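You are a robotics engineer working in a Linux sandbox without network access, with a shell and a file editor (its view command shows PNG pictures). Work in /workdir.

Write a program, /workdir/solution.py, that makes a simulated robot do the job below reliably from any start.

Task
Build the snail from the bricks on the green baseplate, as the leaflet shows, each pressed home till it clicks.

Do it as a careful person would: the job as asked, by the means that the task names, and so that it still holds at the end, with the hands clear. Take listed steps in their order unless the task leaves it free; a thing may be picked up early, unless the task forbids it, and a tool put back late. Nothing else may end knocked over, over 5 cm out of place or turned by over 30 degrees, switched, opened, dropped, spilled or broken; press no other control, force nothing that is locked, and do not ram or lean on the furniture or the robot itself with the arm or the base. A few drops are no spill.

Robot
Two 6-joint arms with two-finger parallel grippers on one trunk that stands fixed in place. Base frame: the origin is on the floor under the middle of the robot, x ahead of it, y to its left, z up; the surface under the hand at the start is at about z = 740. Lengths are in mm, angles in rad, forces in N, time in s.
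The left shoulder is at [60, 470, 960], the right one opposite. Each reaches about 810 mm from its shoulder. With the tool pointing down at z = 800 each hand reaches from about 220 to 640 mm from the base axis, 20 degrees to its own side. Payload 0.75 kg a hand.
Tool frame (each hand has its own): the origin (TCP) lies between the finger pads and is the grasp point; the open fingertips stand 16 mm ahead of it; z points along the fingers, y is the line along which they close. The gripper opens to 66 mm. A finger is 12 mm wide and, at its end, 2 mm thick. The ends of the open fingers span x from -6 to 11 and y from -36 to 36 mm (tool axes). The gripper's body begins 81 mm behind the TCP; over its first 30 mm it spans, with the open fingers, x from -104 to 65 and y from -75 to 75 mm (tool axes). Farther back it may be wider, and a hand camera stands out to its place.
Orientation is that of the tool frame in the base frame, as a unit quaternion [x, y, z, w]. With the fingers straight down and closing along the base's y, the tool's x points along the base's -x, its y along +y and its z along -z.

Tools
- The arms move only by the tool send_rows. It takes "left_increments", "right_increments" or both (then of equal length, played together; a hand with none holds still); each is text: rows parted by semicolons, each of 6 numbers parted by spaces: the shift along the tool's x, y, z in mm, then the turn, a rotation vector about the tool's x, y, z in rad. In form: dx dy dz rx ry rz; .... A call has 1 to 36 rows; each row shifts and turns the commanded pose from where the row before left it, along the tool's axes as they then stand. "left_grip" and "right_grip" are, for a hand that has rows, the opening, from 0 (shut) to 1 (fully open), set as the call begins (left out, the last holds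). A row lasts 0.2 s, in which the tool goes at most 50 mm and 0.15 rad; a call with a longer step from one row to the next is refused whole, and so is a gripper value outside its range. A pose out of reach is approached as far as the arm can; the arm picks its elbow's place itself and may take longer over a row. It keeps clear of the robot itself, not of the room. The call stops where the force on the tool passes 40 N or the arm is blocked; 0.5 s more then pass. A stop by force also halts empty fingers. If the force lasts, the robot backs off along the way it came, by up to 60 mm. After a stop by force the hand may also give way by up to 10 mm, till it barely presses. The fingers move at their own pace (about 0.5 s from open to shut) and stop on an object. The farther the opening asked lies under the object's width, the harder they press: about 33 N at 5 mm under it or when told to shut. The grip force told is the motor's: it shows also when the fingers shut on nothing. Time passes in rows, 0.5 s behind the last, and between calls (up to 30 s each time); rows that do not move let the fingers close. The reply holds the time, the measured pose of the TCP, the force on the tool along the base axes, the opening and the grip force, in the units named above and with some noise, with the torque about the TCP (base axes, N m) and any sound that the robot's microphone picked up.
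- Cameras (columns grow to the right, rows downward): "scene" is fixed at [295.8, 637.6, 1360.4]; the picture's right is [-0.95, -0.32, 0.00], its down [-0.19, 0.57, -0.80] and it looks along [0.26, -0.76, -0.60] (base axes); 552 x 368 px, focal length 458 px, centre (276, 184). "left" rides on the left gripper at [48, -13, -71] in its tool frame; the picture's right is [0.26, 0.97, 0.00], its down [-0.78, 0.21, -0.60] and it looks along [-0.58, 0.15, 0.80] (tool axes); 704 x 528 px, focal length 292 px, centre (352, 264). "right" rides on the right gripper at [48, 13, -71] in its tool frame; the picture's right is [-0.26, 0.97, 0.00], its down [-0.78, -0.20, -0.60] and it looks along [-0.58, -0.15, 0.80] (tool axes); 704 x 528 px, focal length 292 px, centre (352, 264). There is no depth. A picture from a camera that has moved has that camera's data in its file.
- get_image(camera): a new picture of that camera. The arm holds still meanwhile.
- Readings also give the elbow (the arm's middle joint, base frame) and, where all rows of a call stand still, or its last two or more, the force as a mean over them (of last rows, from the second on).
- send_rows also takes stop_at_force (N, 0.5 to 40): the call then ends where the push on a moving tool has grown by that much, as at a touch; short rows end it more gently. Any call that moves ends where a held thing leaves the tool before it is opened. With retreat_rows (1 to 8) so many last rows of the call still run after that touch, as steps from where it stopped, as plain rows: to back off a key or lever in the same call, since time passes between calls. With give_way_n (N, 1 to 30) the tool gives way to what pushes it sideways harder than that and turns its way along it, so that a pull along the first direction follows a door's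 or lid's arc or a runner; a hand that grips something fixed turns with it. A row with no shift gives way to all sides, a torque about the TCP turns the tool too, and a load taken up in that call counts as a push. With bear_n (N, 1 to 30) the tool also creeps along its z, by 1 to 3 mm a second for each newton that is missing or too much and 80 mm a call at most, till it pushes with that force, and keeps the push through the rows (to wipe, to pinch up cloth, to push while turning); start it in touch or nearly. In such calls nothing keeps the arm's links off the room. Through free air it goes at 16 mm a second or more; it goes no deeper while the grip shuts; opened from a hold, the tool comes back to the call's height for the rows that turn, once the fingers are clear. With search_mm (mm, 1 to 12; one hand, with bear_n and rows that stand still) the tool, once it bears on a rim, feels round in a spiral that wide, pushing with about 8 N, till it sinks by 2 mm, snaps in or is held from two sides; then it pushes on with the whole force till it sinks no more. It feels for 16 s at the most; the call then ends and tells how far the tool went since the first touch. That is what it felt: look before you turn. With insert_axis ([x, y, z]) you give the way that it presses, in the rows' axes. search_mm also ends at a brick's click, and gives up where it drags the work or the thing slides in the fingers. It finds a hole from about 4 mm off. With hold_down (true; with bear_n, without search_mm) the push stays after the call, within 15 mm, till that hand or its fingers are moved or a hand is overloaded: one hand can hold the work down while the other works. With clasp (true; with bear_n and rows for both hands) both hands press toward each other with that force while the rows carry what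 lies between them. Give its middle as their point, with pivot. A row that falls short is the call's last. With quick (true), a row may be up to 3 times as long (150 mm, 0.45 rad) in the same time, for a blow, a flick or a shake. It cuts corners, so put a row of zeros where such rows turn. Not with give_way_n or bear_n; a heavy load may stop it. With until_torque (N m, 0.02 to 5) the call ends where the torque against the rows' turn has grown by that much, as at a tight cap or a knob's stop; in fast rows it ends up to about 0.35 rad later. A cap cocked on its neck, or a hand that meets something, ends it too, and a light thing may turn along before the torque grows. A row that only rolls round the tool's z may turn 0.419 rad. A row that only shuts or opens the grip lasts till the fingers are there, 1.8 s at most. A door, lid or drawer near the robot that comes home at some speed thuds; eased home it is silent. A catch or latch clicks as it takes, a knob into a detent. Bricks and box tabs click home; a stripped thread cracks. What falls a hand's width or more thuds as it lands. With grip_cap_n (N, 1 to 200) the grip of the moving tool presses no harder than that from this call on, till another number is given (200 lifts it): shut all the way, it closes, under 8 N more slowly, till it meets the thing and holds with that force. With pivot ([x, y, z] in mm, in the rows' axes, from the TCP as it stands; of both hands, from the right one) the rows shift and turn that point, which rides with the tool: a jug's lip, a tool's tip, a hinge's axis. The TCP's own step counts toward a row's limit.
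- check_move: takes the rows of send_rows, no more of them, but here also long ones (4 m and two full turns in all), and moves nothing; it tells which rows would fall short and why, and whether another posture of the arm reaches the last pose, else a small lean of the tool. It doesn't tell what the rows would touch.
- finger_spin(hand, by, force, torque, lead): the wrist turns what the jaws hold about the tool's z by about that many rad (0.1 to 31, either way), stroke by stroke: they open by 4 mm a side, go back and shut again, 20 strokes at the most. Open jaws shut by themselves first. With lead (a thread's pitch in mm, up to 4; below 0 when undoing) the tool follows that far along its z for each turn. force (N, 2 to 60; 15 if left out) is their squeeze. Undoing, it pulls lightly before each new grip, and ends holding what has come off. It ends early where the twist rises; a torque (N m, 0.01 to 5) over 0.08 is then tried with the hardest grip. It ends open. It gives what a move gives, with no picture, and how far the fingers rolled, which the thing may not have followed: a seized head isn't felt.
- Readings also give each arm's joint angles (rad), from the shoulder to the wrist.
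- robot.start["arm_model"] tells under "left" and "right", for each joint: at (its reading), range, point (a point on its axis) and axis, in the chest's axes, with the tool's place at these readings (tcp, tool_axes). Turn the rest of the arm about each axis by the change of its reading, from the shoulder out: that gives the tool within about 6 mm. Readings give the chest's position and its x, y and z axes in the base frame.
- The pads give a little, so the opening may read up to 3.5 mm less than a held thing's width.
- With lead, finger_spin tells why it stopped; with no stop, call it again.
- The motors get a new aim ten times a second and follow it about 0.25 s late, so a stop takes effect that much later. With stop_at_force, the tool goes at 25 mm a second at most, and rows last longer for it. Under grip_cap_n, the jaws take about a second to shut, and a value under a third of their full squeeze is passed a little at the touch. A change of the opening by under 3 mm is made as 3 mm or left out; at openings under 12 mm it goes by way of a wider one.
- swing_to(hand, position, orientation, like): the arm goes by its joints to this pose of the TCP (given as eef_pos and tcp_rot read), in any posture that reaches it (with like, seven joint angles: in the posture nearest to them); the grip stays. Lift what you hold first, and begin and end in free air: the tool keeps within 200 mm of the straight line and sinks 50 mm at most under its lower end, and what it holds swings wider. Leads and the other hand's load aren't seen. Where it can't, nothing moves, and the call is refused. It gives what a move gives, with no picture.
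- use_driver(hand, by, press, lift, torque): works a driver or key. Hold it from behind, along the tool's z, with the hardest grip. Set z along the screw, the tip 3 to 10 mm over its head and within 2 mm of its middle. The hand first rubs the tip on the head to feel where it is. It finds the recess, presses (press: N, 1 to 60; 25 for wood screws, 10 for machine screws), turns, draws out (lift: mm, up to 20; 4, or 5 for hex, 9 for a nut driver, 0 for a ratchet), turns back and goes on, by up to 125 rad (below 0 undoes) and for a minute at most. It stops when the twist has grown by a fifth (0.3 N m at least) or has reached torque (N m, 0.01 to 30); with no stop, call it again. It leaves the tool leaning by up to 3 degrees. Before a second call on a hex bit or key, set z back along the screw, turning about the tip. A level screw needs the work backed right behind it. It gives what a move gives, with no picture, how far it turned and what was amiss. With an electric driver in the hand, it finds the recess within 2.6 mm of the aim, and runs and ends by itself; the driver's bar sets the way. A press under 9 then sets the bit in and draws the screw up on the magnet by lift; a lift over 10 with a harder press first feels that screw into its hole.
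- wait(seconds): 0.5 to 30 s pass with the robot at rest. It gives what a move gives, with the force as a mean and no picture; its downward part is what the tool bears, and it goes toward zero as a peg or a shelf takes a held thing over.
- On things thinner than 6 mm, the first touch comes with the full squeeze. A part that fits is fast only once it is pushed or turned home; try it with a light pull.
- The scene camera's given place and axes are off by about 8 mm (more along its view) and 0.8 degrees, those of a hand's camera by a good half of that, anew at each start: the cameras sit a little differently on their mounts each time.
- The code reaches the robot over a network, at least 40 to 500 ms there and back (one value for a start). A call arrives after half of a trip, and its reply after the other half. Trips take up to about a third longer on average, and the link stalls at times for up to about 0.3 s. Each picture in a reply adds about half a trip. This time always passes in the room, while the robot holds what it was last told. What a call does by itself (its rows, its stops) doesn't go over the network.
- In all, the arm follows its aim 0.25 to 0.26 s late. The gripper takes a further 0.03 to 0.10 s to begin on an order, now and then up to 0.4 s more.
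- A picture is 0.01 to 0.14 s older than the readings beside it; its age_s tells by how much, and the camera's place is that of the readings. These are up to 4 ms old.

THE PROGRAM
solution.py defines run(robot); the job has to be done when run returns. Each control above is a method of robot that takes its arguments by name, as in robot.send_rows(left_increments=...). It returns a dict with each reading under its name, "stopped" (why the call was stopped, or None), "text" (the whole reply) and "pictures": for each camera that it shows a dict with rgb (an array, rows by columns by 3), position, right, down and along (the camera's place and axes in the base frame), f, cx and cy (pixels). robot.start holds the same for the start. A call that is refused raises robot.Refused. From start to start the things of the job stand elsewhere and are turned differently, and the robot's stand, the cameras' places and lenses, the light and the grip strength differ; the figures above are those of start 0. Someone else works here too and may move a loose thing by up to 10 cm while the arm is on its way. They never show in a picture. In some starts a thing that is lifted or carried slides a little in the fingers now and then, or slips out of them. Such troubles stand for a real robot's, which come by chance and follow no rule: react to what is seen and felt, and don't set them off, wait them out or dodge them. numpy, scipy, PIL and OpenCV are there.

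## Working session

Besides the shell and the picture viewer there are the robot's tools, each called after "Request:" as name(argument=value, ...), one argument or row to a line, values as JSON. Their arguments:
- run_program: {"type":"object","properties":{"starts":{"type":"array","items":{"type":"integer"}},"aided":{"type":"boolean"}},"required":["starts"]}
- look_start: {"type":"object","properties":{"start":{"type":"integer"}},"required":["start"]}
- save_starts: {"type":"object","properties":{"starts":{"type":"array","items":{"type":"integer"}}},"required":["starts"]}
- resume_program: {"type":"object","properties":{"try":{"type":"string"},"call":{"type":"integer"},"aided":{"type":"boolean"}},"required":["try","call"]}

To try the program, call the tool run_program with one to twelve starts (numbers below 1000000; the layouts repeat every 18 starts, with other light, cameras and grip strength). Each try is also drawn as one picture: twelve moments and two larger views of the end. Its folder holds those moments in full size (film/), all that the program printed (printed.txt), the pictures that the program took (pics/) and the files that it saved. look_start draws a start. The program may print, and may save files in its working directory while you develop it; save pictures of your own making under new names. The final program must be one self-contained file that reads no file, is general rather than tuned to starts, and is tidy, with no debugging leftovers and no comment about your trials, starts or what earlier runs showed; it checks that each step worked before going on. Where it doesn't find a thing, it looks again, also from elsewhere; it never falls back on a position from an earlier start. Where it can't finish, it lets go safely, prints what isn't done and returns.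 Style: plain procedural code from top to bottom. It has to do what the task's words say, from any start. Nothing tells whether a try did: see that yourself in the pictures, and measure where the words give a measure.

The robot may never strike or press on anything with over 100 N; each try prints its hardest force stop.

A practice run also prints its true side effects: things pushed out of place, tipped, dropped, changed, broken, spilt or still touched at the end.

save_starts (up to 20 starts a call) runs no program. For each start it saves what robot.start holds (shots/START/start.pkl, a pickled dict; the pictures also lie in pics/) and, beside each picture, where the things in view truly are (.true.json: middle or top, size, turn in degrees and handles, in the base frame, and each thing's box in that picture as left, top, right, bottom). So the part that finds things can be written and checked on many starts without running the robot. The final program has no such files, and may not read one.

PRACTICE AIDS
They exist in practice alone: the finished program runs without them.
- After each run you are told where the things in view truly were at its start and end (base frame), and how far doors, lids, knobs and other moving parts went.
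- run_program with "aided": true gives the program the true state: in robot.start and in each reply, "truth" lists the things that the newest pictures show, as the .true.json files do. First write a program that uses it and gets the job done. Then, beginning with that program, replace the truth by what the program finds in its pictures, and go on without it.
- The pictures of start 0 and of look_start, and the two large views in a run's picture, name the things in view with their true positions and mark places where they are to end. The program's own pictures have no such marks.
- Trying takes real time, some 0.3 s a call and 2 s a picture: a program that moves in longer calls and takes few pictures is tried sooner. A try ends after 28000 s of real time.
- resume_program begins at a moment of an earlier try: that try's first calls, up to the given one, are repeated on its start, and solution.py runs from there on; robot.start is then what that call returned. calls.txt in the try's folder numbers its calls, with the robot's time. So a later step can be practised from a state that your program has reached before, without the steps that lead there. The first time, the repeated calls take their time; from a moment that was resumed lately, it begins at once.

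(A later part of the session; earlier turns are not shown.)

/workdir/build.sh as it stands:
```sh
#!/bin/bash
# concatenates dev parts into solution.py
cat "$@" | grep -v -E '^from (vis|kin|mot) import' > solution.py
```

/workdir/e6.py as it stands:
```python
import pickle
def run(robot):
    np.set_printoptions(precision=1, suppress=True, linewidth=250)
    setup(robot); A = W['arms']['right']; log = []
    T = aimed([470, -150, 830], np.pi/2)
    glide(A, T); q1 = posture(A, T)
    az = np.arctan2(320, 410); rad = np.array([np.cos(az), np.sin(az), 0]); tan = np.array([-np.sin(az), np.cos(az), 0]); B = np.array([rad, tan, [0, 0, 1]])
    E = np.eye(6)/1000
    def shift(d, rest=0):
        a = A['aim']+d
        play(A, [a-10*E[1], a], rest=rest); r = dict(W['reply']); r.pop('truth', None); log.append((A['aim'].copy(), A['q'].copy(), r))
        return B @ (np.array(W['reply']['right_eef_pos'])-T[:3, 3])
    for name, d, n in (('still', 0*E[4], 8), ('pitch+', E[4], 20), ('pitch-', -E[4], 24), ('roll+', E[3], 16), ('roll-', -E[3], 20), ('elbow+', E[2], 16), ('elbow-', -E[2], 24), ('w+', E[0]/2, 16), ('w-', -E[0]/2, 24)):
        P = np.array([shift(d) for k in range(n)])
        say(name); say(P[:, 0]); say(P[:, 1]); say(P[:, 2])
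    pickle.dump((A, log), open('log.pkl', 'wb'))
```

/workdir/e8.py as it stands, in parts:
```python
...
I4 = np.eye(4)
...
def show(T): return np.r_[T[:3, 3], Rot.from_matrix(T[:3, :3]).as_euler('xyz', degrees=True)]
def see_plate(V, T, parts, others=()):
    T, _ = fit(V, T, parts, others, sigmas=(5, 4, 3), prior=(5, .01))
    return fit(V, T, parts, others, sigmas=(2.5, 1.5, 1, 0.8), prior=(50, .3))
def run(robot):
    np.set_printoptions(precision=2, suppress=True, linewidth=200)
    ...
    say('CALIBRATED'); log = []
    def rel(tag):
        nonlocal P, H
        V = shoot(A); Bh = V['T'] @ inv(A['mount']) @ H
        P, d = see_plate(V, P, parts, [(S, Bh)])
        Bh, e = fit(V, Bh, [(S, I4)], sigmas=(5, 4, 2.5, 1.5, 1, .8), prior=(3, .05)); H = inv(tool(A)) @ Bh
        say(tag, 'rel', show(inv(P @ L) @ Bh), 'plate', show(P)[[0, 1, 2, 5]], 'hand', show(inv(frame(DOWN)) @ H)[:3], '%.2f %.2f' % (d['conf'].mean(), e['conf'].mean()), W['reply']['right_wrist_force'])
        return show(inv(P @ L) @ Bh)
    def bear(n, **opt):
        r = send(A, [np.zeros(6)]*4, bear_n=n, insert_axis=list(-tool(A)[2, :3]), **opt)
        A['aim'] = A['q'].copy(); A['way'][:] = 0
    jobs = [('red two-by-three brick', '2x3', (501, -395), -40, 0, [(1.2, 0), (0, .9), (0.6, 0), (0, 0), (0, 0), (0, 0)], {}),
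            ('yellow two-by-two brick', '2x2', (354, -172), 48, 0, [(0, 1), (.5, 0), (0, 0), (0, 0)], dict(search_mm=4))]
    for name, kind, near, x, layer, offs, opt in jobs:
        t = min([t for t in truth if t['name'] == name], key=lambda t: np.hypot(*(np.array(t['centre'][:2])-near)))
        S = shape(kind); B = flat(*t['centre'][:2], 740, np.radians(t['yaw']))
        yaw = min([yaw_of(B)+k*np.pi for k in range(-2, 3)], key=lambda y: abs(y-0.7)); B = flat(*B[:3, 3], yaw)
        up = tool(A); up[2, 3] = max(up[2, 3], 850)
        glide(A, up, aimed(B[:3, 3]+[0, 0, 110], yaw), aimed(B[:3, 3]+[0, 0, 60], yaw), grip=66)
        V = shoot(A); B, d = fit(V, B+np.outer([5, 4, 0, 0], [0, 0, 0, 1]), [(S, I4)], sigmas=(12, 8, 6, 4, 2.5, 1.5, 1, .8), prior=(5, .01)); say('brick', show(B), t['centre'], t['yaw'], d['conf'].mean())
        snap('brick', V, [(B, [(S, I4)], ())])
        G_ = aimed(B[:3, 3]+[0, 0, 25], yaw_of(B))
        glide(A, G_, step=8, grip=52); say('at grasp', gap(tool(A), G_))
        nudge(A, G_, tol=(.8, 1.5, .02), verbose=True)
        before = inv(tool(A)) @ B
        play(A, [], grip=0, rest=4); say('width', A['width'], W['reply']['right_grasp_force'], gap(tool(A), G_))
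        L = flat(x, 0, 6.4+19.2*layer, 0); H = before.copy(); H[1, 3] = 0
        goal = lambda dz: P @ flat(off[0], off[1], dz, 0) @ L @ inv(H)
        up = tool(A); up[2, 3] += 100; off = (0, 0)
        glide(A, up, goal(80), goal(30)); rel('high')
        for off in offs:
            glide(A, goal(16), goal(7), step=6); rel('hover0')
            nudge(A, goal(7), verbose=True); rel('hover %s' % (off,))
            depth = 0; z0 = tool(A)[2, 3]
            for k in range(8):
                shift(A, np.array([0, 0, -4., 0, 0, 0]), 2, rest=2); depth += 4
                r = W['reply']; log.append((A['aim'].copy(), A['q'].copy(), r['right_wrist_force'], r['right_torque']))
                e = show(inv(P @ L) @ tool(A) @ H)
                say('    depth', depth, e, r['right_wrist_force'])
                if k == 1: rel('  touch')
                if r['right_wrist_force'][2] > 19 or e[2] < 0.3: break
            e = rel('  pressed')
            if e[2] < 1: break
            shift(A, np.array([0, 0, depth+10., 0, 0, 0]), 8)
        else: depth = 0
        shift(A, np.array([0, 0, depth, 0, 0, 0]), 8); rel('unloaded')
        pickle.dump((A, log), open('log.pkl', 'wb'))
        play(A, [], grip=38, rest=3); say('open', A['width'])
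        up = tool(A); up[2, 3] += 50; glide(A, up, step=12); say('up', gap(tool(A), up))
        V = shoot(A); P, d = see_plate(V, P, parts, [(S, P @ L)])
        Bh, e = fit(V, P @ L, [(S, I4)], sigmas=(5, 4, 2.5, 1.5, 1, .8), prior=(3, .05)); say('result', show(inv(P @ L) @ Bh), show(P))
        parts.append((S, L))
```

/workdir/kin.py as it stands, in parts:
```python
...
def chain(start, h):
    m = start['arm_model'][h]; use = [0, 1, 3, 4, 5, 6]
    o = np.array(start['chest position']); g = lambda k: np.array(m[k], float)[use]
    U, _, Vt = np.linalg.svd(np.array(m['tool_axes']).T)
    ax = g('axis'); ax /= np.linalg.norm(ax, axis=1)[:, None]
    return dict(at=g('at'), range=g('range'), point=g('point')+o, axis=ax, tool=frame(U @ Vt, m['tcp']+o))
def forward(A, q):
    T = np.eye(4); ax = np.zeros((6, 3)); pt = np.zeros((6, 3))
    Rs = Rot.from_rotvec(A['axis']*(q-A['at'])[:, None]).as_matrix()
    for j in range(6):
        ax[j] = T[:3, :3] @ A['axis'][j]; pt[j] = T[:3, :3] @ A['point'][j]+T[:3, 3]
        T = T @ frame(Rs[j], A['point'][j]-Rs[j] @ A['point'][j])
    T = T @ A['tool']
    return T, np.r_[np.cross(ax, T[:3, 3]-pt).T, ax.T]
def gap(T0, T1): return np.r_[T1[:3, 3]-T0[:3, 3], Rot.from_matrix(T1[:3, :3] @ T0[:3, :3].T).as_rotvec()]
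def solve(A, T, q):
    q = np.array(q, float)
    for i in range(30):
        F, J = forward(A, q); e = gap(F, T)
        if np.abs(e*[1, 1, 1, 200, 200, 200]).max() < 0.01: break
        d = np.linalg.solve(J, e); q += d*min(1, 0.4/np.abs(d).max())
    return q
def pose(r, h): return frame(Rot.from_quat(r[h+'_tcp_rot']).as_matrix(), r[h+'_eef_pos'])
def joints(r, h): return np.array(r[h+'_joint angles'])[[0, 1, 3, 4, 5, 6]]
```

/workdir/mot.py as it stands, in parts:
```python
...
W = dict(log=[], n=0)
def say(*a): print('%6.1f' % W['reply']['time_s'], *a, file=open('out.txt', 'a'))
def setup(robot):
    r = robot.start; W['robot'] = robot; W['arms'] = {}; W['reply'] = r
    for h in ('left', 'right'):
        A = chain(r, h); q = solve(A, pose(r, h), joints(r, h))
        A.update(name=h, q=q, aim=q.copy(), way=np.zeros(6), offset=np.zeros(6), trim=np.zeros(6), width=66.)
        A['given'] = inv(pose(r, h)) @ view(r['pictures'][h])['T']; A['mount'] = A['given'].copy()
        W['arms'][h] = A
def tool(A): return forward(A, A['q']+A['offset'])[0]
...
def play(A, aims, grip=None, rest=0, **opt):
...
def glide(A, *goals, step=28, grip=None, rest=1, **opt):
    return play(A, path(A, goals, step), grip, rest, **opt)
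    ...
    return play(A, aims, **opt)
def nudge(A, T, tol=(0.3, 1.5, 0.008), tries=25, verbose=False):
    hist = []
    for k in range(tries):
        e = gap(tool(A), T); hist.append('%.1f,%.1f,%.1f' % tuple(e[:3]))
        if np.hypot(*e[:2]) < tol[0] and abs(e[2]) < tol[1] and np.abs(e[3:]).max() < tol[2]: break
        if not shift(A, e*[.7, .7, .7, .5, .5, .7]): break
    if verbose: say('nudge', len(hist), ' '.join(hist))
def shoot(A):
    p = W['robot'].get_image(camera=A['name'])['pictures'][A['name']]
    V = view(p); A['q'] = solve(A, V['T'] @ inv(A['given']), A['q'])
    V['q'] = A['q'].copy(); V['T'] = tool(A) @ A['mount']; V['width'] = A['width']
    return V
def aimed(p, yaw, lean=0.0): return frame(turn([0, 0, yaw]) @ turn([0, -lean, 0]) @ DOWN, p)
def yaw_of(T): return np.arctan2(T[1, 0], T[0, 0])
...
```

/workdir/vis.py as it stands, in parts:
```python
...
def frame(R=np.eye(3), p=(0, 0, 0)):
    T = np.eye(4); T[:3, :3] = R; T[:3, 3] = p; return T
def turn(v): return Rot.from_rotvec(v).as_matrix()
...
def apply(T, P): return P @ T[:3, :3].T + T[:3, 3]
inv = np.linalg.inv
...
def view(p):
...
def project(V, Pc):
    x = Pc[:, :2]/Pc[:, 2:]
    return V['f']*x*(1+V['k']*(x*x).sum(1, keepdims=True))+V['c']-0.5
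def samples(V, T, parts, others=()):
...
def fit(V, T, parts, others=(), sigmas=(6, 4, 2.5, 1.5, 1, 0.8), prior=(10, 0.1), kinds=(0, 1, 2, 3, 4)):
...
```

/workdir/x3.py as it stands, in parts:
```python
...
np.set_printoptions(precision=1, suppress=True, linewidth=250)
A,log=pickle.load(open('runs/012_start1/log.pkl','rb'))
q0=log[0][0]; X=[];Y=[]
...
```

```bash
cd /workdir && cat > x4.py <<'E'
import pickle, numpy as np
from mot import *
np.set_printoptions(precision=2, suppress=True, linewidth=200)
for f in ('runs/007_start0','runs/007_start2','runs/005_start7'):
    st, log = pickle.load(open(f+'/log.pkl','rb'))
    s=pickle.load(open('shots/%s/start.pkl'%f.split('start')[1],'rb'))
    log=[(h,s,s['pictures'][h]) for h in ('right','left')]+log
    for hh in ('right',):
      A=chain(s,hh); M=[];Y=[]
      for h,r,p in log:
        if h!=hh: continue
        F=forward(A,joints(r,h))[0]; T=pose(r,h); V=view(p)['T']
        print(r[h+'_eef_pos'],'%.2f'%yaw_of(T),'read-FK',gap(F,T)*[1,1,1,1e3,1e3,1e3],'cam in FK',(inv(F)@V)[:3,3], 'cam-read', V[:3,3]-apply(T,np.array([48,13,-71.])))
    print()
E
python x4.py | sed 's/  */ /g'
```

```text
[349.4, -229.4, 1015.7] 3.14 read-FK [ 0.02 0.37 0.39 1.42 -0.1 -1.17] cam in FK [ 48.74 12.29 -71.29] cam-read [-0.77 -1.03 -0.1 ]
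[449.5, -469.6, 918.1] -1.83 read-FK [ 0.26 -0.36 0.21 -0.08 0.67 -0.14] cam in FK [ 49.07 12.95 -71.12] cam-read [-0.52 -0.67 0.04]
[448.7, -379.8, 919.0] -1.83 read-FK [ 0.03 0.41 -0.37 0.14 -0.01 1.86] cam in FK [ 48.43 13.27 -70.4 ] cam-read [-0.5 -0.77 -0.15]
[447.4, -289.1, 919.3] -1.84 read-FK [ 0.2 -0.14 0.25 0.3 -0.62 0.09] cam in FK [ 49.04 13.27 -70.94] cam-read [-0.69 -0.76 -0.12]
[448.5, -200.4, 919.0] -1.83 read-FK [ 0.17 0.08 0.53 3.2 -2.62 1.33] cam in FK [ 49.1 13.24 -71.2 ] cam-read [-0.51 -0.76 0. ]
[449.3, -110.4, 919.5] -1.83 read-FK [ 0.07 0.1 0.41 1.56 -1.61 0.84] cam in FK [ 48.86 13.11 -71.3 ] cam-read [-0.28 -0.72 0.1 ]

[361.2, -210.6, 994.7] -3.14 read-FK [-0.11 -0.06 -0.51 -1.78 0.31 -0.54] cam in FK [ 48.98 12.08 -70.62] cam-read [-0.9 -1.02 0.15]
[449.2, -469.9, 918.1] -1.83 read-FK [-0.16 0.09 -0.29 -0.27 1.01 -0.6 ] cam in FK [ 48.9 13.64 -70.69] cam-read [-0.76 -0.86 0.08]
[447.7, -378.9, 920.3] -1.83 read-FK [ 0.19 -0.09 0.41 0.25 -2.39 -0.78] cam in FK [ 49.01 13.22 -71.26] cam-read [-0.43 -0.78 0.05]
[447.7, -289.5, 919.6] -1.83 read-FK [-0.08 0.22 0.27 -0.93 0.95 -2.06] cam in FK [ 48.85 13.62 -71.57] cam-read [-0.71 -0.9 0.38]
[447.1, -201.2, 920.3] -1.83 read-FK [-0.25 0.02 -0.5 0.04 2.78 -0.55] cam in FK [ 48.42 13.97 -70.08] cam-read [-1.03 -0.3 -0.39]
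[448.7, -110.6, 918.8] -1.84 read-FK [ 0.12 0.32 0.6 1.63 -2.39 -0.55] cam in FK [ 48.57 13.64 -71.47] cam-read [-0.66 -0.52 0.06]

[370.0, -193.9, 1008.8] -3.14 read-FK [-0.13 0.42 -0.03 0.74 -1.81 1.02] cam in FK [ 46.62 12.98 -71. ] cam-read [ 1.66 -0.33 0.1 ]
[505.4, -427.7, 832.0] -1.61 read-FK [-0.22 -0.26 -0.21 0.99 -0.08 -0.81] cam in FK [ 48.84 11.3 -70.96] cam-read [ 1.94 -0.58 0.05]
[345.5, -304.6, 825.8] -2.61 read-FK [ 0.46 0.01 0.69 0.45 -0.52 -0.48] cam in FK [ 46.8 11.8 -71.41] cam-read [ 1.23 -0.43 -0.28]
[449.2, -245.3, 833.7] -2.61 read-FK [-0. -0.11 0.26 -0.43 -0.07 -0.29] cam in FK [ 47.09 11.83 -71.16] cam-read [ 1.39 -0.49 -0.1 ]
[273.1, -218.4, 826.2] -3.09 read-FK [-0.5 -0.39 -0.37 -2.54 1.04 0.47] cam in FK [ 47.16 11.92 -70.62] cam-read [ 1.39 -0.77 0.13]
[349.0, -125.5, 834.6] 2.70 read-FK [-0.17 -0.27 0.15 -0.62 0.37 0.2 ] cam in FK [ 46.54 12.78 -70.97] cam-read [ 1.38 -0.59 -0.17]
[420.4, -41.7, 833.5] 2.11 read-FK [ 0.12 -0.23 -0.24 -1.78 -0.04 -0.04] cam in FK [ 46.59 13.8 -70.77] cam-read [ 1.29 -0.7 0.1 ]
[389.6, -439.5, 925.9] -2.07 read-FK [-0.63 -0.33 0.04 -0.77 1.85 0.47] cam in FK [ 48.06 11.45 -71.29] cam-read [ 1.81 -0.55 0.1 ]
[505.8, -430.2, 932.2] -1.61 read-FK [-0.22 0.49 0.12 -0.22 0.7 3.15] cam in FK [ 48.14 11.33 -71.13] cam-read [ 1.64 -0.69 -0.05]
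[346.3, -304.5, 926.0] -2.62 read-FK [ 0.18 -0.08 0.15 1.62 -0.86 -1.63] cam in FK [ 46.81 11.42 -71.23] cam-read [ 1.73 -0.65 0.11]
[447.4, -245.9, 933.4] -2.61 read-FK [-0.35 -0. -0.1 -0.94 -0.37 0.85] cam in FK [ 46.93 11.72 -71. ] cam-read [ 1.93 -0.58 0.1 ]
[272.4, -216.6, 926.4] -3.09 read-FK [-0.45 0.28 -0.45 -0.25 0.24 1.44] cam in FK [ 46.96 12.35 -70.43] cam-read [ 1.61 -0.8 0.09]
[347.2, -126.0, 933.5] 2.71 read-FK [ 0.08 -0.16 0.23 -1.1 -1.12 -2.24] cam in FK [ 46.23 12.87 -71.2 ] cam-read [ 1.49 -0.86 0.05]
[419.4, -40.7, 933.7] 2.11 read-FK [ 0.44 -0.24 0.53 0.55 -1.91 1.8 ] cam in FK [ 46.65 14.08 -71.42] cam-read [ 1.39 -0.3 -0.1 ]
```

```bash
cd /workdir
python - <<'E'
import pickle,numpy as np
from kin import *
A,log=pickle.load(open('runs/012_start1/log.pkl','rb'))
print([(round((a[5]-log[0][0][5])*1e3),round((joints(r,'right')[5]-log[0][0][5])*1e3)) for a,q,r in log[-26:]])
s=open('e6.py').read()
s=s.replace("play(A, [a-10*E[1], a], rest=rest)","play(A, [a+50*E[5], a], rest=rest)")
s=s.replace("say(P[:, 2])","say(P[:, 2]); say(np.array([(joints(r, 'right')-a)[5]*1000 for a, q, r in log[-n:]]))")
open('e6.py','w').write(s)
E
./build.sh vis.py kin.py mot.py e6.py
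```

```text
[(0, 5), (2, 5), (4, 5), (6, 6), (8, 8), (10, 8), (12, 8), (14, 13), (16, 13), (18, 17), (20, 19), (18, 19), (16, 19), (14, 19), (12, 19), (10, 19), (8, 10), (6, 10), (4, 10), (2, 10), (0, 10), (-2, 3), (-4, 3), (-6, 3), (-8, -4), (-10, -4)]
```

Request:
run_program(
  starts=[1],
  aided=true,
)

```text
start 1: the program ran to its end; ended at 255 s after 169 calls; force stops 0; side effects: none; picture: runs/015_start1/film.png
truly, at the start (base frame, mm): green base plate middle [467.0, -149.0, 745.0], turned 89.0 degrees; yellow two-by-two sloped brick middle [342.0, -320.0, 752.0], turned -16.0 degrees; yellow two-by-four brick middle [430.0, 50.0, 752.0], turned -180.0 degrees; yellow two-by-four brick middle [610.0, -422.0, 752.0], turned 105.0 degrees; red two-by-three brick middle [513.0, 121.0, 752.0], turned -82.0 degrees; red two-by-three brick middle [501.0, -395.0, 752.0], turned 80.0 degrees; yellow two-by-two brick middle [354.0, -172.0, 752.0], turned -29.0 degrees; red two-by-two brick middle [372.0, 129.0, 752.0], turned -12.0 degrees; white two-by-two brick middle [481.0, -472.0, 752.0], turned -92.0 degrees; blue two-by-two brick middle [371.0, -91.0, 752.0], turned -164.0 degrees; yellow two-by-three brick middle [575.0, -312.0, 752.0], turned 86.0 degrees; red two-by-two sloped brick middle [501.0, 6.0, 752.0], turned 18.0 degrees; blue two-by-two brick middle [388.0, 197.0, 752.0], turned 80.0 degrees; blue two-by-two sloped brick middle [565.0, -191.0, 752.0], turned 34.0 degrees; blue two-by-two building plate middle [347.0, -388.0, 745.0], turned -43.0 degrees; yellow two-by-two building plate middle [564.0, -22.0, 745.0], turned -89.0 degrees
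truly, at the end (base frame, mm): green base plate middle [467.0, -149.0, 745.0], turned 89.0 degrees; yellow two-by-four brick middle [430.0, 50.0, 752.0], turned -180.0 degrees; yellow two-by-four brick middle [610.0, -422.0, 752.0], turned 105.0 degrees; red two-by-three brick middle [513.0, 121.0, 752.0], turned -82.0 degrees; red two-by-three brick middle [501.0, -395.0, 752.0], turned 80.0 degrees; yellow two-by-two brick middle [354.0, -172.0, 752.0], turned -29.0 degrees; red two-by-two brick middle [372.0, 129.0, 752.0], turned -12.0 degrees; white two-by-two brick middle [481.0, -472.0, 752.0], turned -92.0 degrees; blue two-by-two brick middle [371.0, -91.0, 752.0], turned -164.0 degrees; yellow two-by-three brick middle [575.0, -312.0, 752.0], turned 86.0 degrees; red two-by-two sloped brick middle [501.0, 6.0, 752.0], turned 18.0 degrees; blue two-by-two brick middle [388.0, 197.0, 752.0], turned 80.0 degrees; blue two-by-two sloped brick middle [565.0, -191.0, 752.0], turned 34.0 degrees; yellow two-by-two building plate middle [564.0, -22.0, 745.0], turned -89.0 degrees; black round brick middle [355.0, -20.0, 752.0], turned -96.0 degrees; black round brick middle [440.0, -13.0, 752.0], turned 171.0 degrees
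```

```bash
cd /workdir && cat $(ls -d runs/* | tail -1)/out.txt | cut -c7-700 | sed 's/  */ /g' | awk 'NR%5!=0 || NR<11'
```

```text
 still
 [1. 1.9 2. 2.1 2.3 2.5 2.8 3.5]
 [1.3 0.6 0.6 1.1 1.4 0.7 1.3 1.4]
 [0.3 0.8 0.7 0.5 0.5 0.4 0.4 0.4]
 [ 2.9 2.9 5.9 -1.1 0.9 9.9 2.9 4.9]
 pitch+
 [ 3.1 2.9 1.8 2. 2.2 1.3 1.3 1.2 1.1 -0.2 -0.6 -1.9 -1.8 -1.7 -1.5 -1.5 -1.6 -1.8 -1.6 -1.8]
 [1.7 1.7 1.9 1.7 2. 1.5 2. 1.4 2.1 1.4 2.2 2. 2.1 2. 1.3 2.2 2.2 2.1 1.4 1.4]
 [-0.1 -0.6 -0.4 -0.6 -0.9 -2.1 -2.2 -2.2 -2.4 -3.5 -3.7 -3.3 -3.3 -3.3 -2.3 -2.3 -2.3 -2.2 -2.3 -2.5]
 [ 2.9 12.9 7.9 5.9 5.9 7.9 5.9 9.9 5.9 9.9 11.9 7.9 4.9 2.9 5.9 2.9 0.9 4.9 7.9 5.9]
 pitch-
 [-2.9 -2.9 -2.8 -2.7 -2.7 -2.7 -2.4 -1.9 -1.6 -1.3 -1.1 -0.7 -0.1 0.8 1. 0.8 0.7 1.1 1.2 1.2 1.3 1.7 1.7 1.9]
 [1.9 1.9 1.9 2. 2. 2. 1.9 1.9 1.9 1.7 1.8 1.8 1.8 1.8 2. 1.9 1.9 1.7 1.6 1.7 1.7 1.6 1.6 1.7]
 [-4.4 -4.5 -4.5 -4.4 -4.4 -4.5 -4.4 -4. -3.8 -3.5 -3.4 -3.2 -3.1 -3.8 -4.3 -4.2 -4.3 -4.5 -4.5 -4.6 -4.5 -4.3 -4.1 -4. ]
 roll+
 [2.2 2.4 2.6 3.2 2.9 2.1 2.2 2.3 2.5 2.6 2.5 2.6 2.5 2.4 2.4 2. ]
 [1.6 1.7 1.9 2. 1.5 1.7 1.8 2. 2.4 2.4 2.5 2.5 2.7 2.7 2.9 3. ]
 [-3.8 -3.9 -4. -4.5 -4.7 -4.7 -4.7 -4.6 -4.6 -4.7 -4.9 -5.2 -5.6 -5.7 -5.7 -6. ]
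 roll-
 [2.1 2.2 2.3 2.6 2.7 2.6 2.7 2.8 2.9 2.5 2.4 2.7 2.5 2.4 2.5 2.6 2.7 2.4 2.3 2.2]
 [ 3.2 3.3 3.4 3.5 2.5 2.7 2. 2.1 2.2 1.6 1.7 1. 1.1 1.3 0.5 0.6 0.5 -0.1 -0.1 -0.1]
 [-5.8 -5.7 -5.7 -5.5 -5.3 -5.4 -5.3 -5.3 -5.2 -5.5 -5.9 -5.8 -5.9 -5.9 -5.8 -5.7 -5.6 -5.4 -5.5 -5.5]
 elbow+
 [ 2.3 2.1 1.8 0.2 0.1 -0. -0.2 -0.3 -0.5 -1.2 -1.4 -1.5 -1.6 -2.3 -2.7 -2.7]
 [-0. 0. 0.2 0.1 0.2 0.1 0.3 0.3 0.4 0.8 0.8 0.8 0.7 0.8 0.8 0.6]
 [ -5.6 -5.7 -6.3 -8. -8. -8. -8.1 -8.1 -7.9 -8.1 -8.5 -8.6 -8.8 -9.6 -10. -10.1]
 elbow-
 [-2.8 -2.9 -2.6 -2.4 -2.3 -2.1 -1.7 -1.2 -0.9 -0.3 -0.2 -0.2 -0. 0.6 0.8 1.9 1.9 2. 3.2 3.3 3.5 3.9 4.7 5.4]
 [ 0.7 0.7 0.6 0.7 0.8 0.9 0.9 0.8 0.8 0.9 0.8 0.8 0.8 0.7 0.7 0.4 0.4 0.6 -0.3 -0.4 -0.4 -0.2 0. -0.1]
 [-10.2 -10.3 -10. -9.8 -9.7 -9.3 -8.9 -8.8 -8. -8. -7.8 -7.7 -7.3 -7.1 -6.7 -6.3 -6.1 -5.9 -5.5 -5.4 -5.2 -4.3 -3.6 -3. ]
 w+
 [5.5 5.6 5.8 5.7 5.6 5.5 5.6 5.4 4.4 4.3 4.4 4.4 4.4 4.4 4.4 4.4]
 [-0.1 -0. 0.1 0.1 0.3 0.8 1. 1.1 1.5 1.7 1.9 2. 2.2 3.2 3.3 3.5]
 [-2.9 -2.8 -2.8 -2.8 -3. -3. -3. -3.2 -3.9 -4. -3.9 -3.9 -3.9 -3.7 -3.6 -3.6]
 w-
 [4.5 4.7 4.8 4.8 4.9 5. 5.1 5.1 5. 5.1 5.2 5. 5.1 5.2 5.4 5.4 5.4 5.4 5.4 5.5 5.3 5.2 5.3 5.3]
 [ 3.6 3.6 3.6 3.6 3.7 3.7 3. 3.1 3. 3. 2.6 2. 2. 1.6 1. 1. 1. 0.6 0.3 0. 0. -1.1 -1. -1.1]
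 [-3.4 -3.3 -3.5 -3.5 -3.4 -3.3 -3.1 -3.1 -3.1 -3.1 -3. -3.2 -3.2 -3.1 -2.9 -2.9 -2.8 -2.8 -2.8 -2.8 -3. -3.1 -3.1 -3. ]
```

```bash
cd /workdir && cat >> vis.py <<'E'
def tensor(V, blur):
    if blur not in V:
        gx, gy = cv2.Sobel(V['img'], -1, 1, 0)/8, cv2.Sobel(V['img'], -1, 0, 1)/8
        xx, yy, xy = (cv2.GaussianBlur((a*b).sum(2), (0, 0), blur) for a, b in ((gx, gx), (gy, gy), (gx, gy)))
        V[blur] = np.dstack([xx-yy, 2*xy])*(~V['mask']/(xx+yy+6))[..., None]
    return V[blur]
def match(V, T, P, D, moves, blur=1.5):
    C = inv(V['T']) @ T; uv = project(V, apply(C, P)); t = project(V, apply(C, P+0.1*D))-uv
    a = 2*np.arctan2(t[:, 1], t[:, 0]); want = -np.c_[np.cos(a), np.sin(a)].astype(np.float32)
    M = (C @ moves).astype(np.float32); Pc = M[:, :3, :3] @ P.T.astype(np.float32)+M[:, :3, 3:]
    z = np.float32(V['f'])/np.maximum(Pc[:, 2], 1)
    got = cv2.remap(tensor(V, blur), Pc[:, 0]*z+np.float32(V['c'][0]-.5), Pc[:, 1]*z+np.float32(V['c'][1]-.5), cv2.INTER_LINEAR)
    return (got*want).sum(2).mean(1)
def grid(xs, ys, zs, yaws):
    x, y, z, a = (g.ravel() for g in np.meshgrid(xs, ys, zs, yaws)); M = np.tile(np.eye(4), (len(x), 1, 1))
    M[:, 0, 0] = M[:, 1, 1] = np.cos(a); M[:, 1, 0] = np.sin(a); M[:, 0, 1] = -np.sin(a); M[:, :3, 3] = np.c_[x, y, z]
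    return M
def span(reach, step): return np.arange(-round(reach/step), round(reach/step)+1)*step
def seek(V, T, parts, others, moves, blur=1.5, most=500):
    P, D, K = samples(V, T, parts, others)
    if len(P) < 20: return T, 0
    k = np.random.default_rng(0).permutation(len(P))[:most]
    s = match(V, T, P[k], D[k], moves, blur)
    return T @ moves[np.argmax(s)], s.max()
def quality(V, T, parts, others=()):
    return seek(V, T, parts, others, np.eye(4)[None], 0.8, 2000)[1]
E
python - <<'E'
s=open('/workdir/mot.py').read()
s=s.replace("V = view(p); A['q'] = solve(A, V['T'] @ inv(A['given']), A['q'])","V = view(p); A['q'] = solve(A, frame(V['T'][:3, :3] @ A['given'][:3, :3].T, W['reply'][A['name']+'_eef_pos']), A['q'])")
s=s.replace("A['given'] = inv(pose(r, h)) @ view(r['pictures'][h])['T']; ","A['given'] = frame((inv(pose(r, h)) @ view(r['pictures'][h])['T'])[:3, :3], [48, 13 if h == 'right' else -13, -71]); ")
a=s.index('def nudge'); b=s.index('def shoot')
s=s[:a]+'''def nudge(A, T, tol=0.3, tries=15, verbose=False):
    hist = []
    for k in range(tries):
        now, J = forward(A, A['q']+A['offset']); e = gap(now, T); hist.append('%.1f,%.1f' % tuple(e[:2]))
        if np.hypot(*e[:2]) < tol: break
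        d = np.zeros(6); d[3:5] = 0.7*np.linalg.solve(J[:2, 3:5], e[:2]); d[5] = 0.5*(e[5]-J[5] @ d)/J[5, 5]
        if not play(A, [A['aim']+d]): break
    if verbose: say('nudge', len(hist), ' '.join(hist), 'z %.1f' % e[2], np.degrees(e[3:]))
'''+s[b:]
open('/workdir/mot.py','w').write(s)
s=open('/workdir/e8.py').read()
a=s.index("def see_plate"); b=s.index("def run")
s=s[:a]+'''def see_plate(V, T, parts, others=()):
    T, _ = seek(V, T, parts, others, grid(span(8, 1), span(8, 1), [0], span(.03, .015)))
    return fit(V, T, parts, others, sigmas=(2.5, 1.5, 1, 0.8), prior=(3, .02))
'''+s[b:]
a=s.index("        for off in offs:"); b=s.index("        play(A, [], grip=38")
s=s[:a]+'''        for off in offs:
            glide(A, goal(16)); rel('hover0', False)
            glide(A, goal(6.5), step=4)
            for k in range(2):
                T = goal(4.45); now, J = forward(A, A['q']+A['offset']); T[:2, 3] -= J[:2, 1]/J[2, 1]*(T[2, 3]-now[2, 3])
                nudge(A, T, verbose=True); break
            rel('hover %s' % (off,))
            aim0 = A['aim'].copy(); gap0 = (tool(A)-goal(4.45))[2, 3]
            for F in (3, 8, 13, 18, 23):
                J = forward(A, A['q'])[1]; d = np.zeros(6); d[1] = gap0/-J[2, 1]-J[2, 1]*F/200000; d[2] = -J[2, 2]*F/200000
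                play(A, [(A['aim']+aim0+d)/2, aim0+d], rest=2)
                r = W['reply']; log.append((A['aim'].copy(), A['q'].copy(), r['right_wrist_force'], r['right_torque']))
                e = show(inv(P @ L) @ tool(A) @ H)
                say('    F', F, e, r['right_wrist_force'])
                if F == 3: rel('  touch')
                if e[2] < 0.3: break
            e = rel('  pressed')
            play(A, [A['aim']+s*(aim0-A['aim']) for s in (.25, .5, .75, 1)])
            if e[2] < 1: break
        rel('unloaded')
        pickle.dump((A, log), open('log.pkl', 'wb'))
'''+s[b:]
s=s.replace("def rel(tag):","def rel(tag, show_=True):").replace("        say(tag, 'rel'","        if show_: say(tag, 'rel'")
s=s.replace("'%.2f %.2f' % (d['conf'].mean(), e['conf'].mean()), W['reply']['right_wrist_force'])","'%.2f %.2f' % (quality(V, P, parts, [(S, Bh)]), quality(V, Bh, [(S, I4)])))")
s=s.replace("nudge(A, G_, tol=(.8, 1.5, .02), verbose=True)","nudge(A, G_, 1, verbose=True)")
s=s.replace("[(1.2, 0), (0, .9), (0.6, 0), (0, 0), (0, 0), (0, 0)]","[(0, .8), (0, 0), (0, 0), (0, 0)]").replace("[(0, 1), (.5, 0), (0, 0), (0, 0)]","[(1.2, 0), (.6, 0), (0, 0)]")
open('/workdir/e8.py','w').write(s)
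E
cd /workdir; ./build.sh vis.py kin.py mot.py e8.py; python -c "import solution"
```

```text
(no output)
```

Request:
run_program(
  starts=[1],
  aided=true,
)

```text
start 1: the program ran to its end; ended at 191 s after 109 calls; force stops 0; side effects: none; picture: runs/016_start1/film.png
truly, at the start (base frame, mm): green base plate middle [467.0, -149.0, 745.0], turned 89.0 degrees; yellow two-by-two sloped brick middle [342.0, -320.0, 752.0], turned -16.0 degrees; yellow two-by-four brick middle [430.0, 50.0, 752.0], turned -180.0 degrees; yellow two-by-four brick middle [610.0, -422.0, 752.0], turned 105.0 degrees; red two-by-three brick middle [513.0, 121.0, 752.0], turned -82.0 degrees; red two-by-three brick middle [501.0, -395.0, 752.0], turned 80.0 degrees; yellow two-by-two brick middle [354.0, -172.0, 752.0], turned -29.0 degrees; red two-by-two brick middle [372.0, 129.0, 752.0], turned -12.0 degrees; white two-by-two brick middle [481.0, -472.0, 752.0], turned -92.0 degrees; blue two-by-two brick middle [371.0, -91.0, 752.0], turned -164.0 degrees; yellow two-by-three brick middle [575.0, -312.0, 752.0], turned 86.0 degrees; red two-by-two sloped brick middle [501.0, 6.0, 752.0], turned 18.0 degrees; blue two-by-two brick middle [388.0, 197.0, 752.0], turned 80.0 degrees; blue two-by-two sloped brick middle [565.0, -191.0, 752.0], turned 34.0 degrees; blue two-by-two building plate middle [347.0, -388.0, 745.0], turned -43.0 degrees; yellow two-by-two building plate middle [564.0, -22.0, 745.0], turned -89.0 degrees
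truly, at the end (base frame, mm): green base plate middle [463.0, -153.0, 745.0], turned 89.0 degrees; yellow two-by-four brick middle [430.0, 50.0, 752.0], turned -180.0 degrees; yellow two-by-four brick middle [610.0, -422.0, 752.0], turned 105.0 degrees; red two-by-three brick middle [513.0, 121.0, 752.0], turned -82.0 degrees; red two-by-three brick middle [463.0, -193.0, 759.0], turned 89.0 degrees; yellow two-by-two brick middle [466.0, -105.0, 762.0], turned 89.0 degrees; red two-by-two brick middle [372.0, 129.0, 752.0], turned -12.0 degrees; white two-by-two brick middle [481.0, -472.0, 752.0], turned -92.0 degrees; blue two-by-two brick middle [371.0, -91.0, 752.0], turned -164.0 degrees; yellow two-by-three brick middle [575.0, -312.0, 752.0], turned 86.0 degrees; red two-by-two sloped brick middle [501.0, 6.0, 752.0], turned 18.0 degrees; blue two-by-two brick middle [388.0, 197.0, 752.0], turned 80.0 degrees; blue two-by-two sloped brick middle [565.0, -191.0, 752.0], turned 34.0 degrees; blue two-by-two building plate middle [347.0, -388.0, 745.0], turned -43.0 degrees; yellow two-by-two building plate middle [564.0, -22.0, 745.0], turned -89.0 degrees; black round brick middle [355.0, -20.0, 752.0], turned -96.0 degrees
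```

```bash
cd /workdir && sed -n '/calibrated/,$p' $(ls -d runs/* | tail -1)/out.txt | cut -c1-220 | sed 's/  */ /g' | head -60
```

```text
 36.6 calibrated right cost 7.1 [ 0. 0.36 -0.64 0.65 -1.3 3.76] [ 1.51 3.56 -1.51] [-0.15 -0.22 0.02] tips [-1.17 1.08 2.72 0.53] [ 473.31 -145.97 740.46]
 36.6 calibrated right cost 8.3 [ 0. 0.38 -0.67 0.63 -1.27 3.72] [ 1.69 3.79 -2.72] [-0.08 -0.25 0.07] tips [-0.42 -0.19 1.19 -0.37] [ 473.26 -146.11 741.58]
 36.6 CALIBRATED
 42.8 brick [ 508.11 -392.86 742.69 -0.1 -0.1 79.7 ] [501.0, -395.0, 752.0] 80.0 0.9638709251310053
 45.9 at grasp [-1.33 -3.57 -0.65 -0.01 0. -0. ]
 51.1 nudge 5 -1.3,-3.6 -2.2,-1.9 -1.3,-0.3 -1.2,-0.3 0.8,0.1 z -0.1 [ 0.59 -0.58 -0.18]
 53.2 width 30.8 22.7 [ 1.12 0.34 -0.11 0.01 -0.01 -0. ]
 57.3 high rel [ 2.6 0.05 30.57 0.23 -0.23 -0.22] plate [ 473.1 -146.5 742.2 89.37] hand [ 0.3 0.24 -24.96] 0.80 0.79
 69.2 nudge 6 1.5,0.5 0.7,0.3 0.2,0.3 -0.5,-0.2 -0.4,-0.2 -0.2,0.0 z -1.0 [-0.32 0.13 0.25]
 69.2 hover (0, 0.8) rel [ 1.2 -0.64 6.42 -0.16 -0.31 -0.14] plate [ 473.12 -146.39 742.15 89.38] hand [ 0.33 0.22 -24.91] 0.78 0.76
 72.1 F 3 [ 0.19 0.92 3.37 0.2 -0.07 -0.21] [3.1, 1.3, 6.2]
 72.1 touch rel [-0.12 0.05 3.58 0.18 -0.12 0.06] plate [ 472.43 -146.07 741.99 89.2 ] hand [ 0.31 0.23 -24.88] 0.79 0.77
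 74.9 F 8 [-0.24 0.1 3.37 0.28 -0.07 0.03] [1.0, 0.3, 10.9]
 76.8 F 13 [-0.31 -0.05 3.08 0.2 -0.15 0.03] [1.1, 0.4, 17.2]
 78.6 F 18 [-1.32 0.95 0.34 0.44 0.1 0.03] [5.8, 4.2, 21.4]
 80.4 F 23 [-1.52 1.05 0.04 0.43 0.1 0.03] [5.3, 3.7, 23.5]
 80.4 pressed rel [-0.18 0.14 0.8 0.21 -1.08 0.12] plate [ 471.65 -147.03 742.19 89.13] hand [ 0.68 0.2 -23.91] 0.80 0.77
 83.3 unloaded rel [-0.2 0.15 0.81 0.3 -0.97 0.06] plate [ 470.64 -147.43 742.12 89.23] hand [ 0.67 0.23 -23.75] 0.80 0.75
 86.1 open 37.6
 88.4 up [ 0.57 0.11 2.07 0. -0.01 0. ]
 88.4 result [-0. 0.41 0.47 0.81 -1.12 0.05] [ 470.46 -147.57 741.17 -0.1 0.24 89.26]
 95.7 brick [ 360.84 -169.05 741.7 -0.11 0.03 -28.55] [354.0, -172.0, 752.0] -29.0 0.9313945566856543
 98.9 at grasp [-0.63 -0.79 -2.25 -0. 0. 0. ]
 102.7 nudge 4 -0.6,-0.8 -1.0,-1.1 -1.6,-0.7 -0.5,-0.8 z -1.9 [-0.22 -0.18 -0.15]
 104.8 width 30.8 23.0 [-0.45 -0.27 -2.02 -0. -0.01 -0. ]
 110.9 high rel [-1.38 -0.98 30.15 0.13 0.39 -0. ] plate [ 470.6 -147.57 742.45 89.2 ] hand [ -0.36 0.48 -26.61] 0.81 0.76
 127.7 nudge 10 1.9,-0.9 1.7,-0.5 0.0,-0.8 0.0,-0.8 0.0,-0.8 0.1,-0.6 0.1,-0.5 0.4,-0.2 0.4,-0.2 0.3,-0.0 z 0.7 [ 0.77 0.55 -0.2 ]
 127.7 hover (1.2, 0) rel [ 1.27 -0.27 4.4 -0.65 0.93 0.24] plate [ 470.59 -147.97 741.68 89.19] hand [ -0.41 0.5 -26.35] 0.81 0.75
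 130.6 F 3 [ 0.6 -0.23 4.58 -0.56 1.09 -0.14] [-4.9, -3.6, 4.7]
 130.6 touch rel [ 1.03 -0.15 4.57 -0.55 1.28 -0.06] plate [ 470.67 -148.56 741.85 89.21] hand [ -0.55 0.57 -26.22] 0.83 0.73
 133.5 F 8 [ 0.78 -0.1 4.56 -0.44 1.37 0.03] [1.3, 1.0, 13.2]
 135.4 F 13 [ 0.58 -0.21 4.46 -0.44 1.37 0.03] [3.1, 4.0, 18.3]
 137.4 F 18 [ 0.37 -0.4 3.67 -0.59 1.2 0.02] [5.4, 6.7, 21.4]
 139.2 F 23 [-0.41 -0.13 2.55 -0.44 1.37 0.02] [5.7, 5.2, 23.8]
 139.2 pressed rel [ 1.11 -0.23 4.33 -0.03 0.3 0.13] plate [ 470.53 -149.27 742.22 89.18] hand [ 0.23 0.61 -24.03] 0.80 0.75
 149.9 nudge 4 1.6,-0.6 0.9,-0.2 0.3,-0.3 -0.2,-0.0 z -3.2 [ 0.1 0.29 -0.26]
 149.9 hover (0.6, 0) rel [ 1.07 -0.73 7.86 -0.49 0.01 0.28] plate [ 468.79 -149.83 741.57 89.58] hand [ 0.33 0.71 -23.05] 0.81 0.75
 152.8 F 3 [ 0.37 -1.27 7.86 -0.56 0.02 -0.05] [4.0, 3.8, 0.2]
 152.8 touch rel [ 0.4 -1.3 7.41 -0.68 0.13 -0.07] plate [ 468.84 -149.95 742.1 89.6 ] hand [ 0.26 0.7 -23. ] 0.82 0.73
 155.7 F 8 [-0.75 -0.7 6.39 -0.38 0.24 0.01] [1.1, 1.7, 0.8]
 157.6 F 13 [-2.21 0.45 4.36 -0.23 0.4 -0.08] [4.2, 4.0, 10.8]
 159.5 F 18 [-2.31 0.45 4.36 -0.23 0.4 -0.08] [6.0, 6.9, 15.7]
 161.3 F 23 [-2.51 0.38 4.37 -0.39 0.4 0.08] [4.3, 5.2, 20.8]
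 161.3 pressed rel [-2. 0.33 4.61 -0.58 -0.43 0.06] plate [ 468.87 -150.33 742.12 89.61] hand [ 0.37 0.67 -22.78] 0.83 0.74
 171.1 nudge 3 -0.4,-1.1 0.2,-0.3 -0.1,0.1 z -3.6 [0.02 0.39 0.13]
 171.1 hover (0, 0) rel [ 0.72 -2.43 7.43 -0.63 -0.06 -0.01] plate [ 468.22 -149.69 741.91 89.61] hand [ 0.56 0.68 -22.87] 0.82 0.76
 174.0 F 3 [-0.24 -2.53 4.79 -0.37 0.09 0.02] [-0.7, -2.0, 6.2]
 174.0 touch rel [-0.06 -1.85 4.68 -0.41 0.03 -0.02] plate [ 468.85 -149.91 742.11 89.6 ] hand [ 0.58 0.72 -22.85] 0.82 0.76
 176.8 F 8 [-0.1 -1.86 4.56 -0.19 0.11 -0.05] [-3.4, -4.3, 13.0]
 178.7 F 13 [-0.26 -2.26 4.18 -0.43 0.02 0.03] [-2.3, -0.5, 18.0]
 180.5 F 18 [-0.65 -2.17 3.77 -0.43 0.01 -0.14] [3.4, 4.3, 24.1]
 182.3 F 23 [-0.91 -2.21 2.18 -0.51 -0.07 0.02] [4.9, 5.4, 25.1]
 182.3 pressed rel [ 0. -2.03 4.39 0.27 -0.26 -0.01] plate [ 469. -150.44 742.33 89.61] hand [ 0.9 0.73 -20.41] 0.81 0.76
 185.2 unloaded rel [-0.22 -2.02 5.58 0.53 -0.05 -0.07] plate [ 468.68 -150.13 741.9 89.61] hand [ 0.93 0.78 -19.83] 0.81 0.76
 188.0 open 37.6
 190.3 up [ 1.14 0.18 4.36 0.01 -0.01 -0. ]
 190.3 result [-0.1 -2.03 4.07 -0.02 -0.13 -0.33] [ 468.78 -150. 741.56 0.04 0.06 89.64]
```

```bash
cd /workdir
cat > e6.py <<'E'
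import pickle
def run(robot):
    np.set_printoptions(precision=1, suppress=True, linewidth=250)
    setup(robot); A = W['arms']['right']; log = []
    glide(W['arms']['left'], aimed([300, 400, 950], 0))
    def err(T):
        now, J = forward(A, A['q']); d = T[:3, 3]-now[:3, 3]
        return d[:2]-J[:2, 1]/J[2, 1]*d[2], d[2], J
    for p in ([470, -150, 830], [400, -60, 860], [400, -280, 830]):
      for mode in ('fast', 'slow', 'fast2'):
        for n in range(4):
            T = aimed(p, np.pi/2); U = T.copy(); U[2, 3] += 14; M = T.copy(); M[2, 3] += 3
            glide(A, U); glide(A, M, step=4); first = gap(tool(A), M); u = A['aim']-A['q']
            for k in range(15):
                e, dz, J = err(T)
                if np.hypot(*e) < 0.25: break
                d = np.zeros(6); d[3:5] = 0.7*np.linalg.solve(J[:2, 3:5], e)
                play(A, [A['aim']+d], rest=1)
            u1 = (A['aim']-A['q'])[1]
            d = np.zeros(6); d[1] = (dz-2)/J[2, 1]+(u[1]-u1)
            m = {'fast': 1, 'slow': 6, 'fast2': 2}[mode]
            play(A, [A['aim']+d*s for s in np.arange(1, m+1)/m], rest=1)
            e2, dz2, J = err(T); az = np.arctan2(p[1]+470, p[0]-60); Rz = turn([0, 0, az])[:2, :2]
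            say(mode, 'first', first[:2] @ Rz, '%.1f' % first[2], 'u', u*1000, 'n', k, 'dz %.1f -> %.1f' % (dz, dz2), 'e', e @ Rz, e2 @ Rz)
E
./build.sh vis.py kin.py mot.py e6.py
```

```text
(no output)
```

Request:
run_program(
  starts=[2],
  aided=true,
)

```text
start 2: the program ran to its end; ended at 467 s after 421 calls; force stops 0; side effects: none; picture: runs/017_start2/film.png
truly, at the start (base frame, mm): green base plate middle [515.0, -185.0, 745.0], turned 83.0 degrees; yellow two-by-two sloped brick middle [652.0, -256.0, 752.0], turned -5.0 degrees; yellow two-by-four brick middle [452.0, 80.0, 752.0], turned -146.0 degrees; yellow two-by-four brick middle [505.0, -399.0, 752.0], turned 173.0 degrees; red two-by-three brick middle [393.0, 160.0, 752.0], turned 134.0 degrees; red two-by-three brick middle [630.0, -75.0, 752.0], turned -106.0 degrees; yellow two-by-two brick middle [480.0, -45.0, 752.0], turned -117.0 degrees; red two-by-two brick middle [593.0, 132.0, 752.0], turned -103.0 degrees; white two-by-two brick middle [635.0, -337.0, 752.0], turned 104.0 degrees; blue two-by-two brick middle [555.0, -39.0, 752.0], turned -155.0 degrees; yellow two-by-three brick middle [400.0, -26.0, 752.0], turned 84.0 degrees; red two-by-two sloped brick middle [389.0, -127.0, 752.0], turned -13.0 degrees; blue two-by-two brick middle [566.0, 20.0, 752.0], turned 113.0 degrees; blue two-by-two sloped brick middle [563.0, -452.0, 752.0], turned -3.0 degrees; blue two-by-two building plate middle [423.0, -489.0, 745.0], turned 0.0 degrees; yellow two-by-two building plate middle [388.0, -289.0, 745.0], turned -146.0 degrees
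truly, at the end (base frame, mm): green base plate middle [515.0, -185.0, 745.0], turned 83.0 degrees; yellow two-by-two sloped brick middle [652.0, -256.0, 752.0], turned -5.0 degrees; yellow two-by-four brick middle [452.0, 80.0, 752.0], turned -146.0 degrees; yellow two-by-four brick middle [505.0, -399.0, 752.0], turned 173.0 degrees; red two-by-three brick middle [393.0, 160.0, 752.0], turned 134.0 degrees; red two-by-three brick middle [630.0, -75.0, 752.0], turned -106.0 degrees; yellow two-by-two brick middle [480.0, -45.0, 752.0], turned -117.0 degrees; red two-by-two brick middle [593.0, 132.0, 752.0], turned -103.0 degrees; white two-by-two brick middle [635.0, -337.0, 752.0], turned 104.0 degrees; blue two-by-two brick middle [555.0, -39.0, 752.0], turned -155.0 degrees; yellow two-by-three brick middle [400.0, -26.0, 752.0], turned 84.0 degrees; red two-by-two sloped brick middle [389.0, -127.0, 752.0], turned -13.0 degrees; blue two-by-two brick middle [566.0, 20.0, 752.0], turned 113.0 degrees; blue two-by-two sloped brick middle [563.0, -452.0, 752.0], turned -3.0 degrees; blue two-by-two building plate middle [423.0, -489.0, 745.0], turned 0.0 degrees; yellow two-by-two building plate middle [388.0, -289.0, 745.0], turned -146.0 degrees
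```

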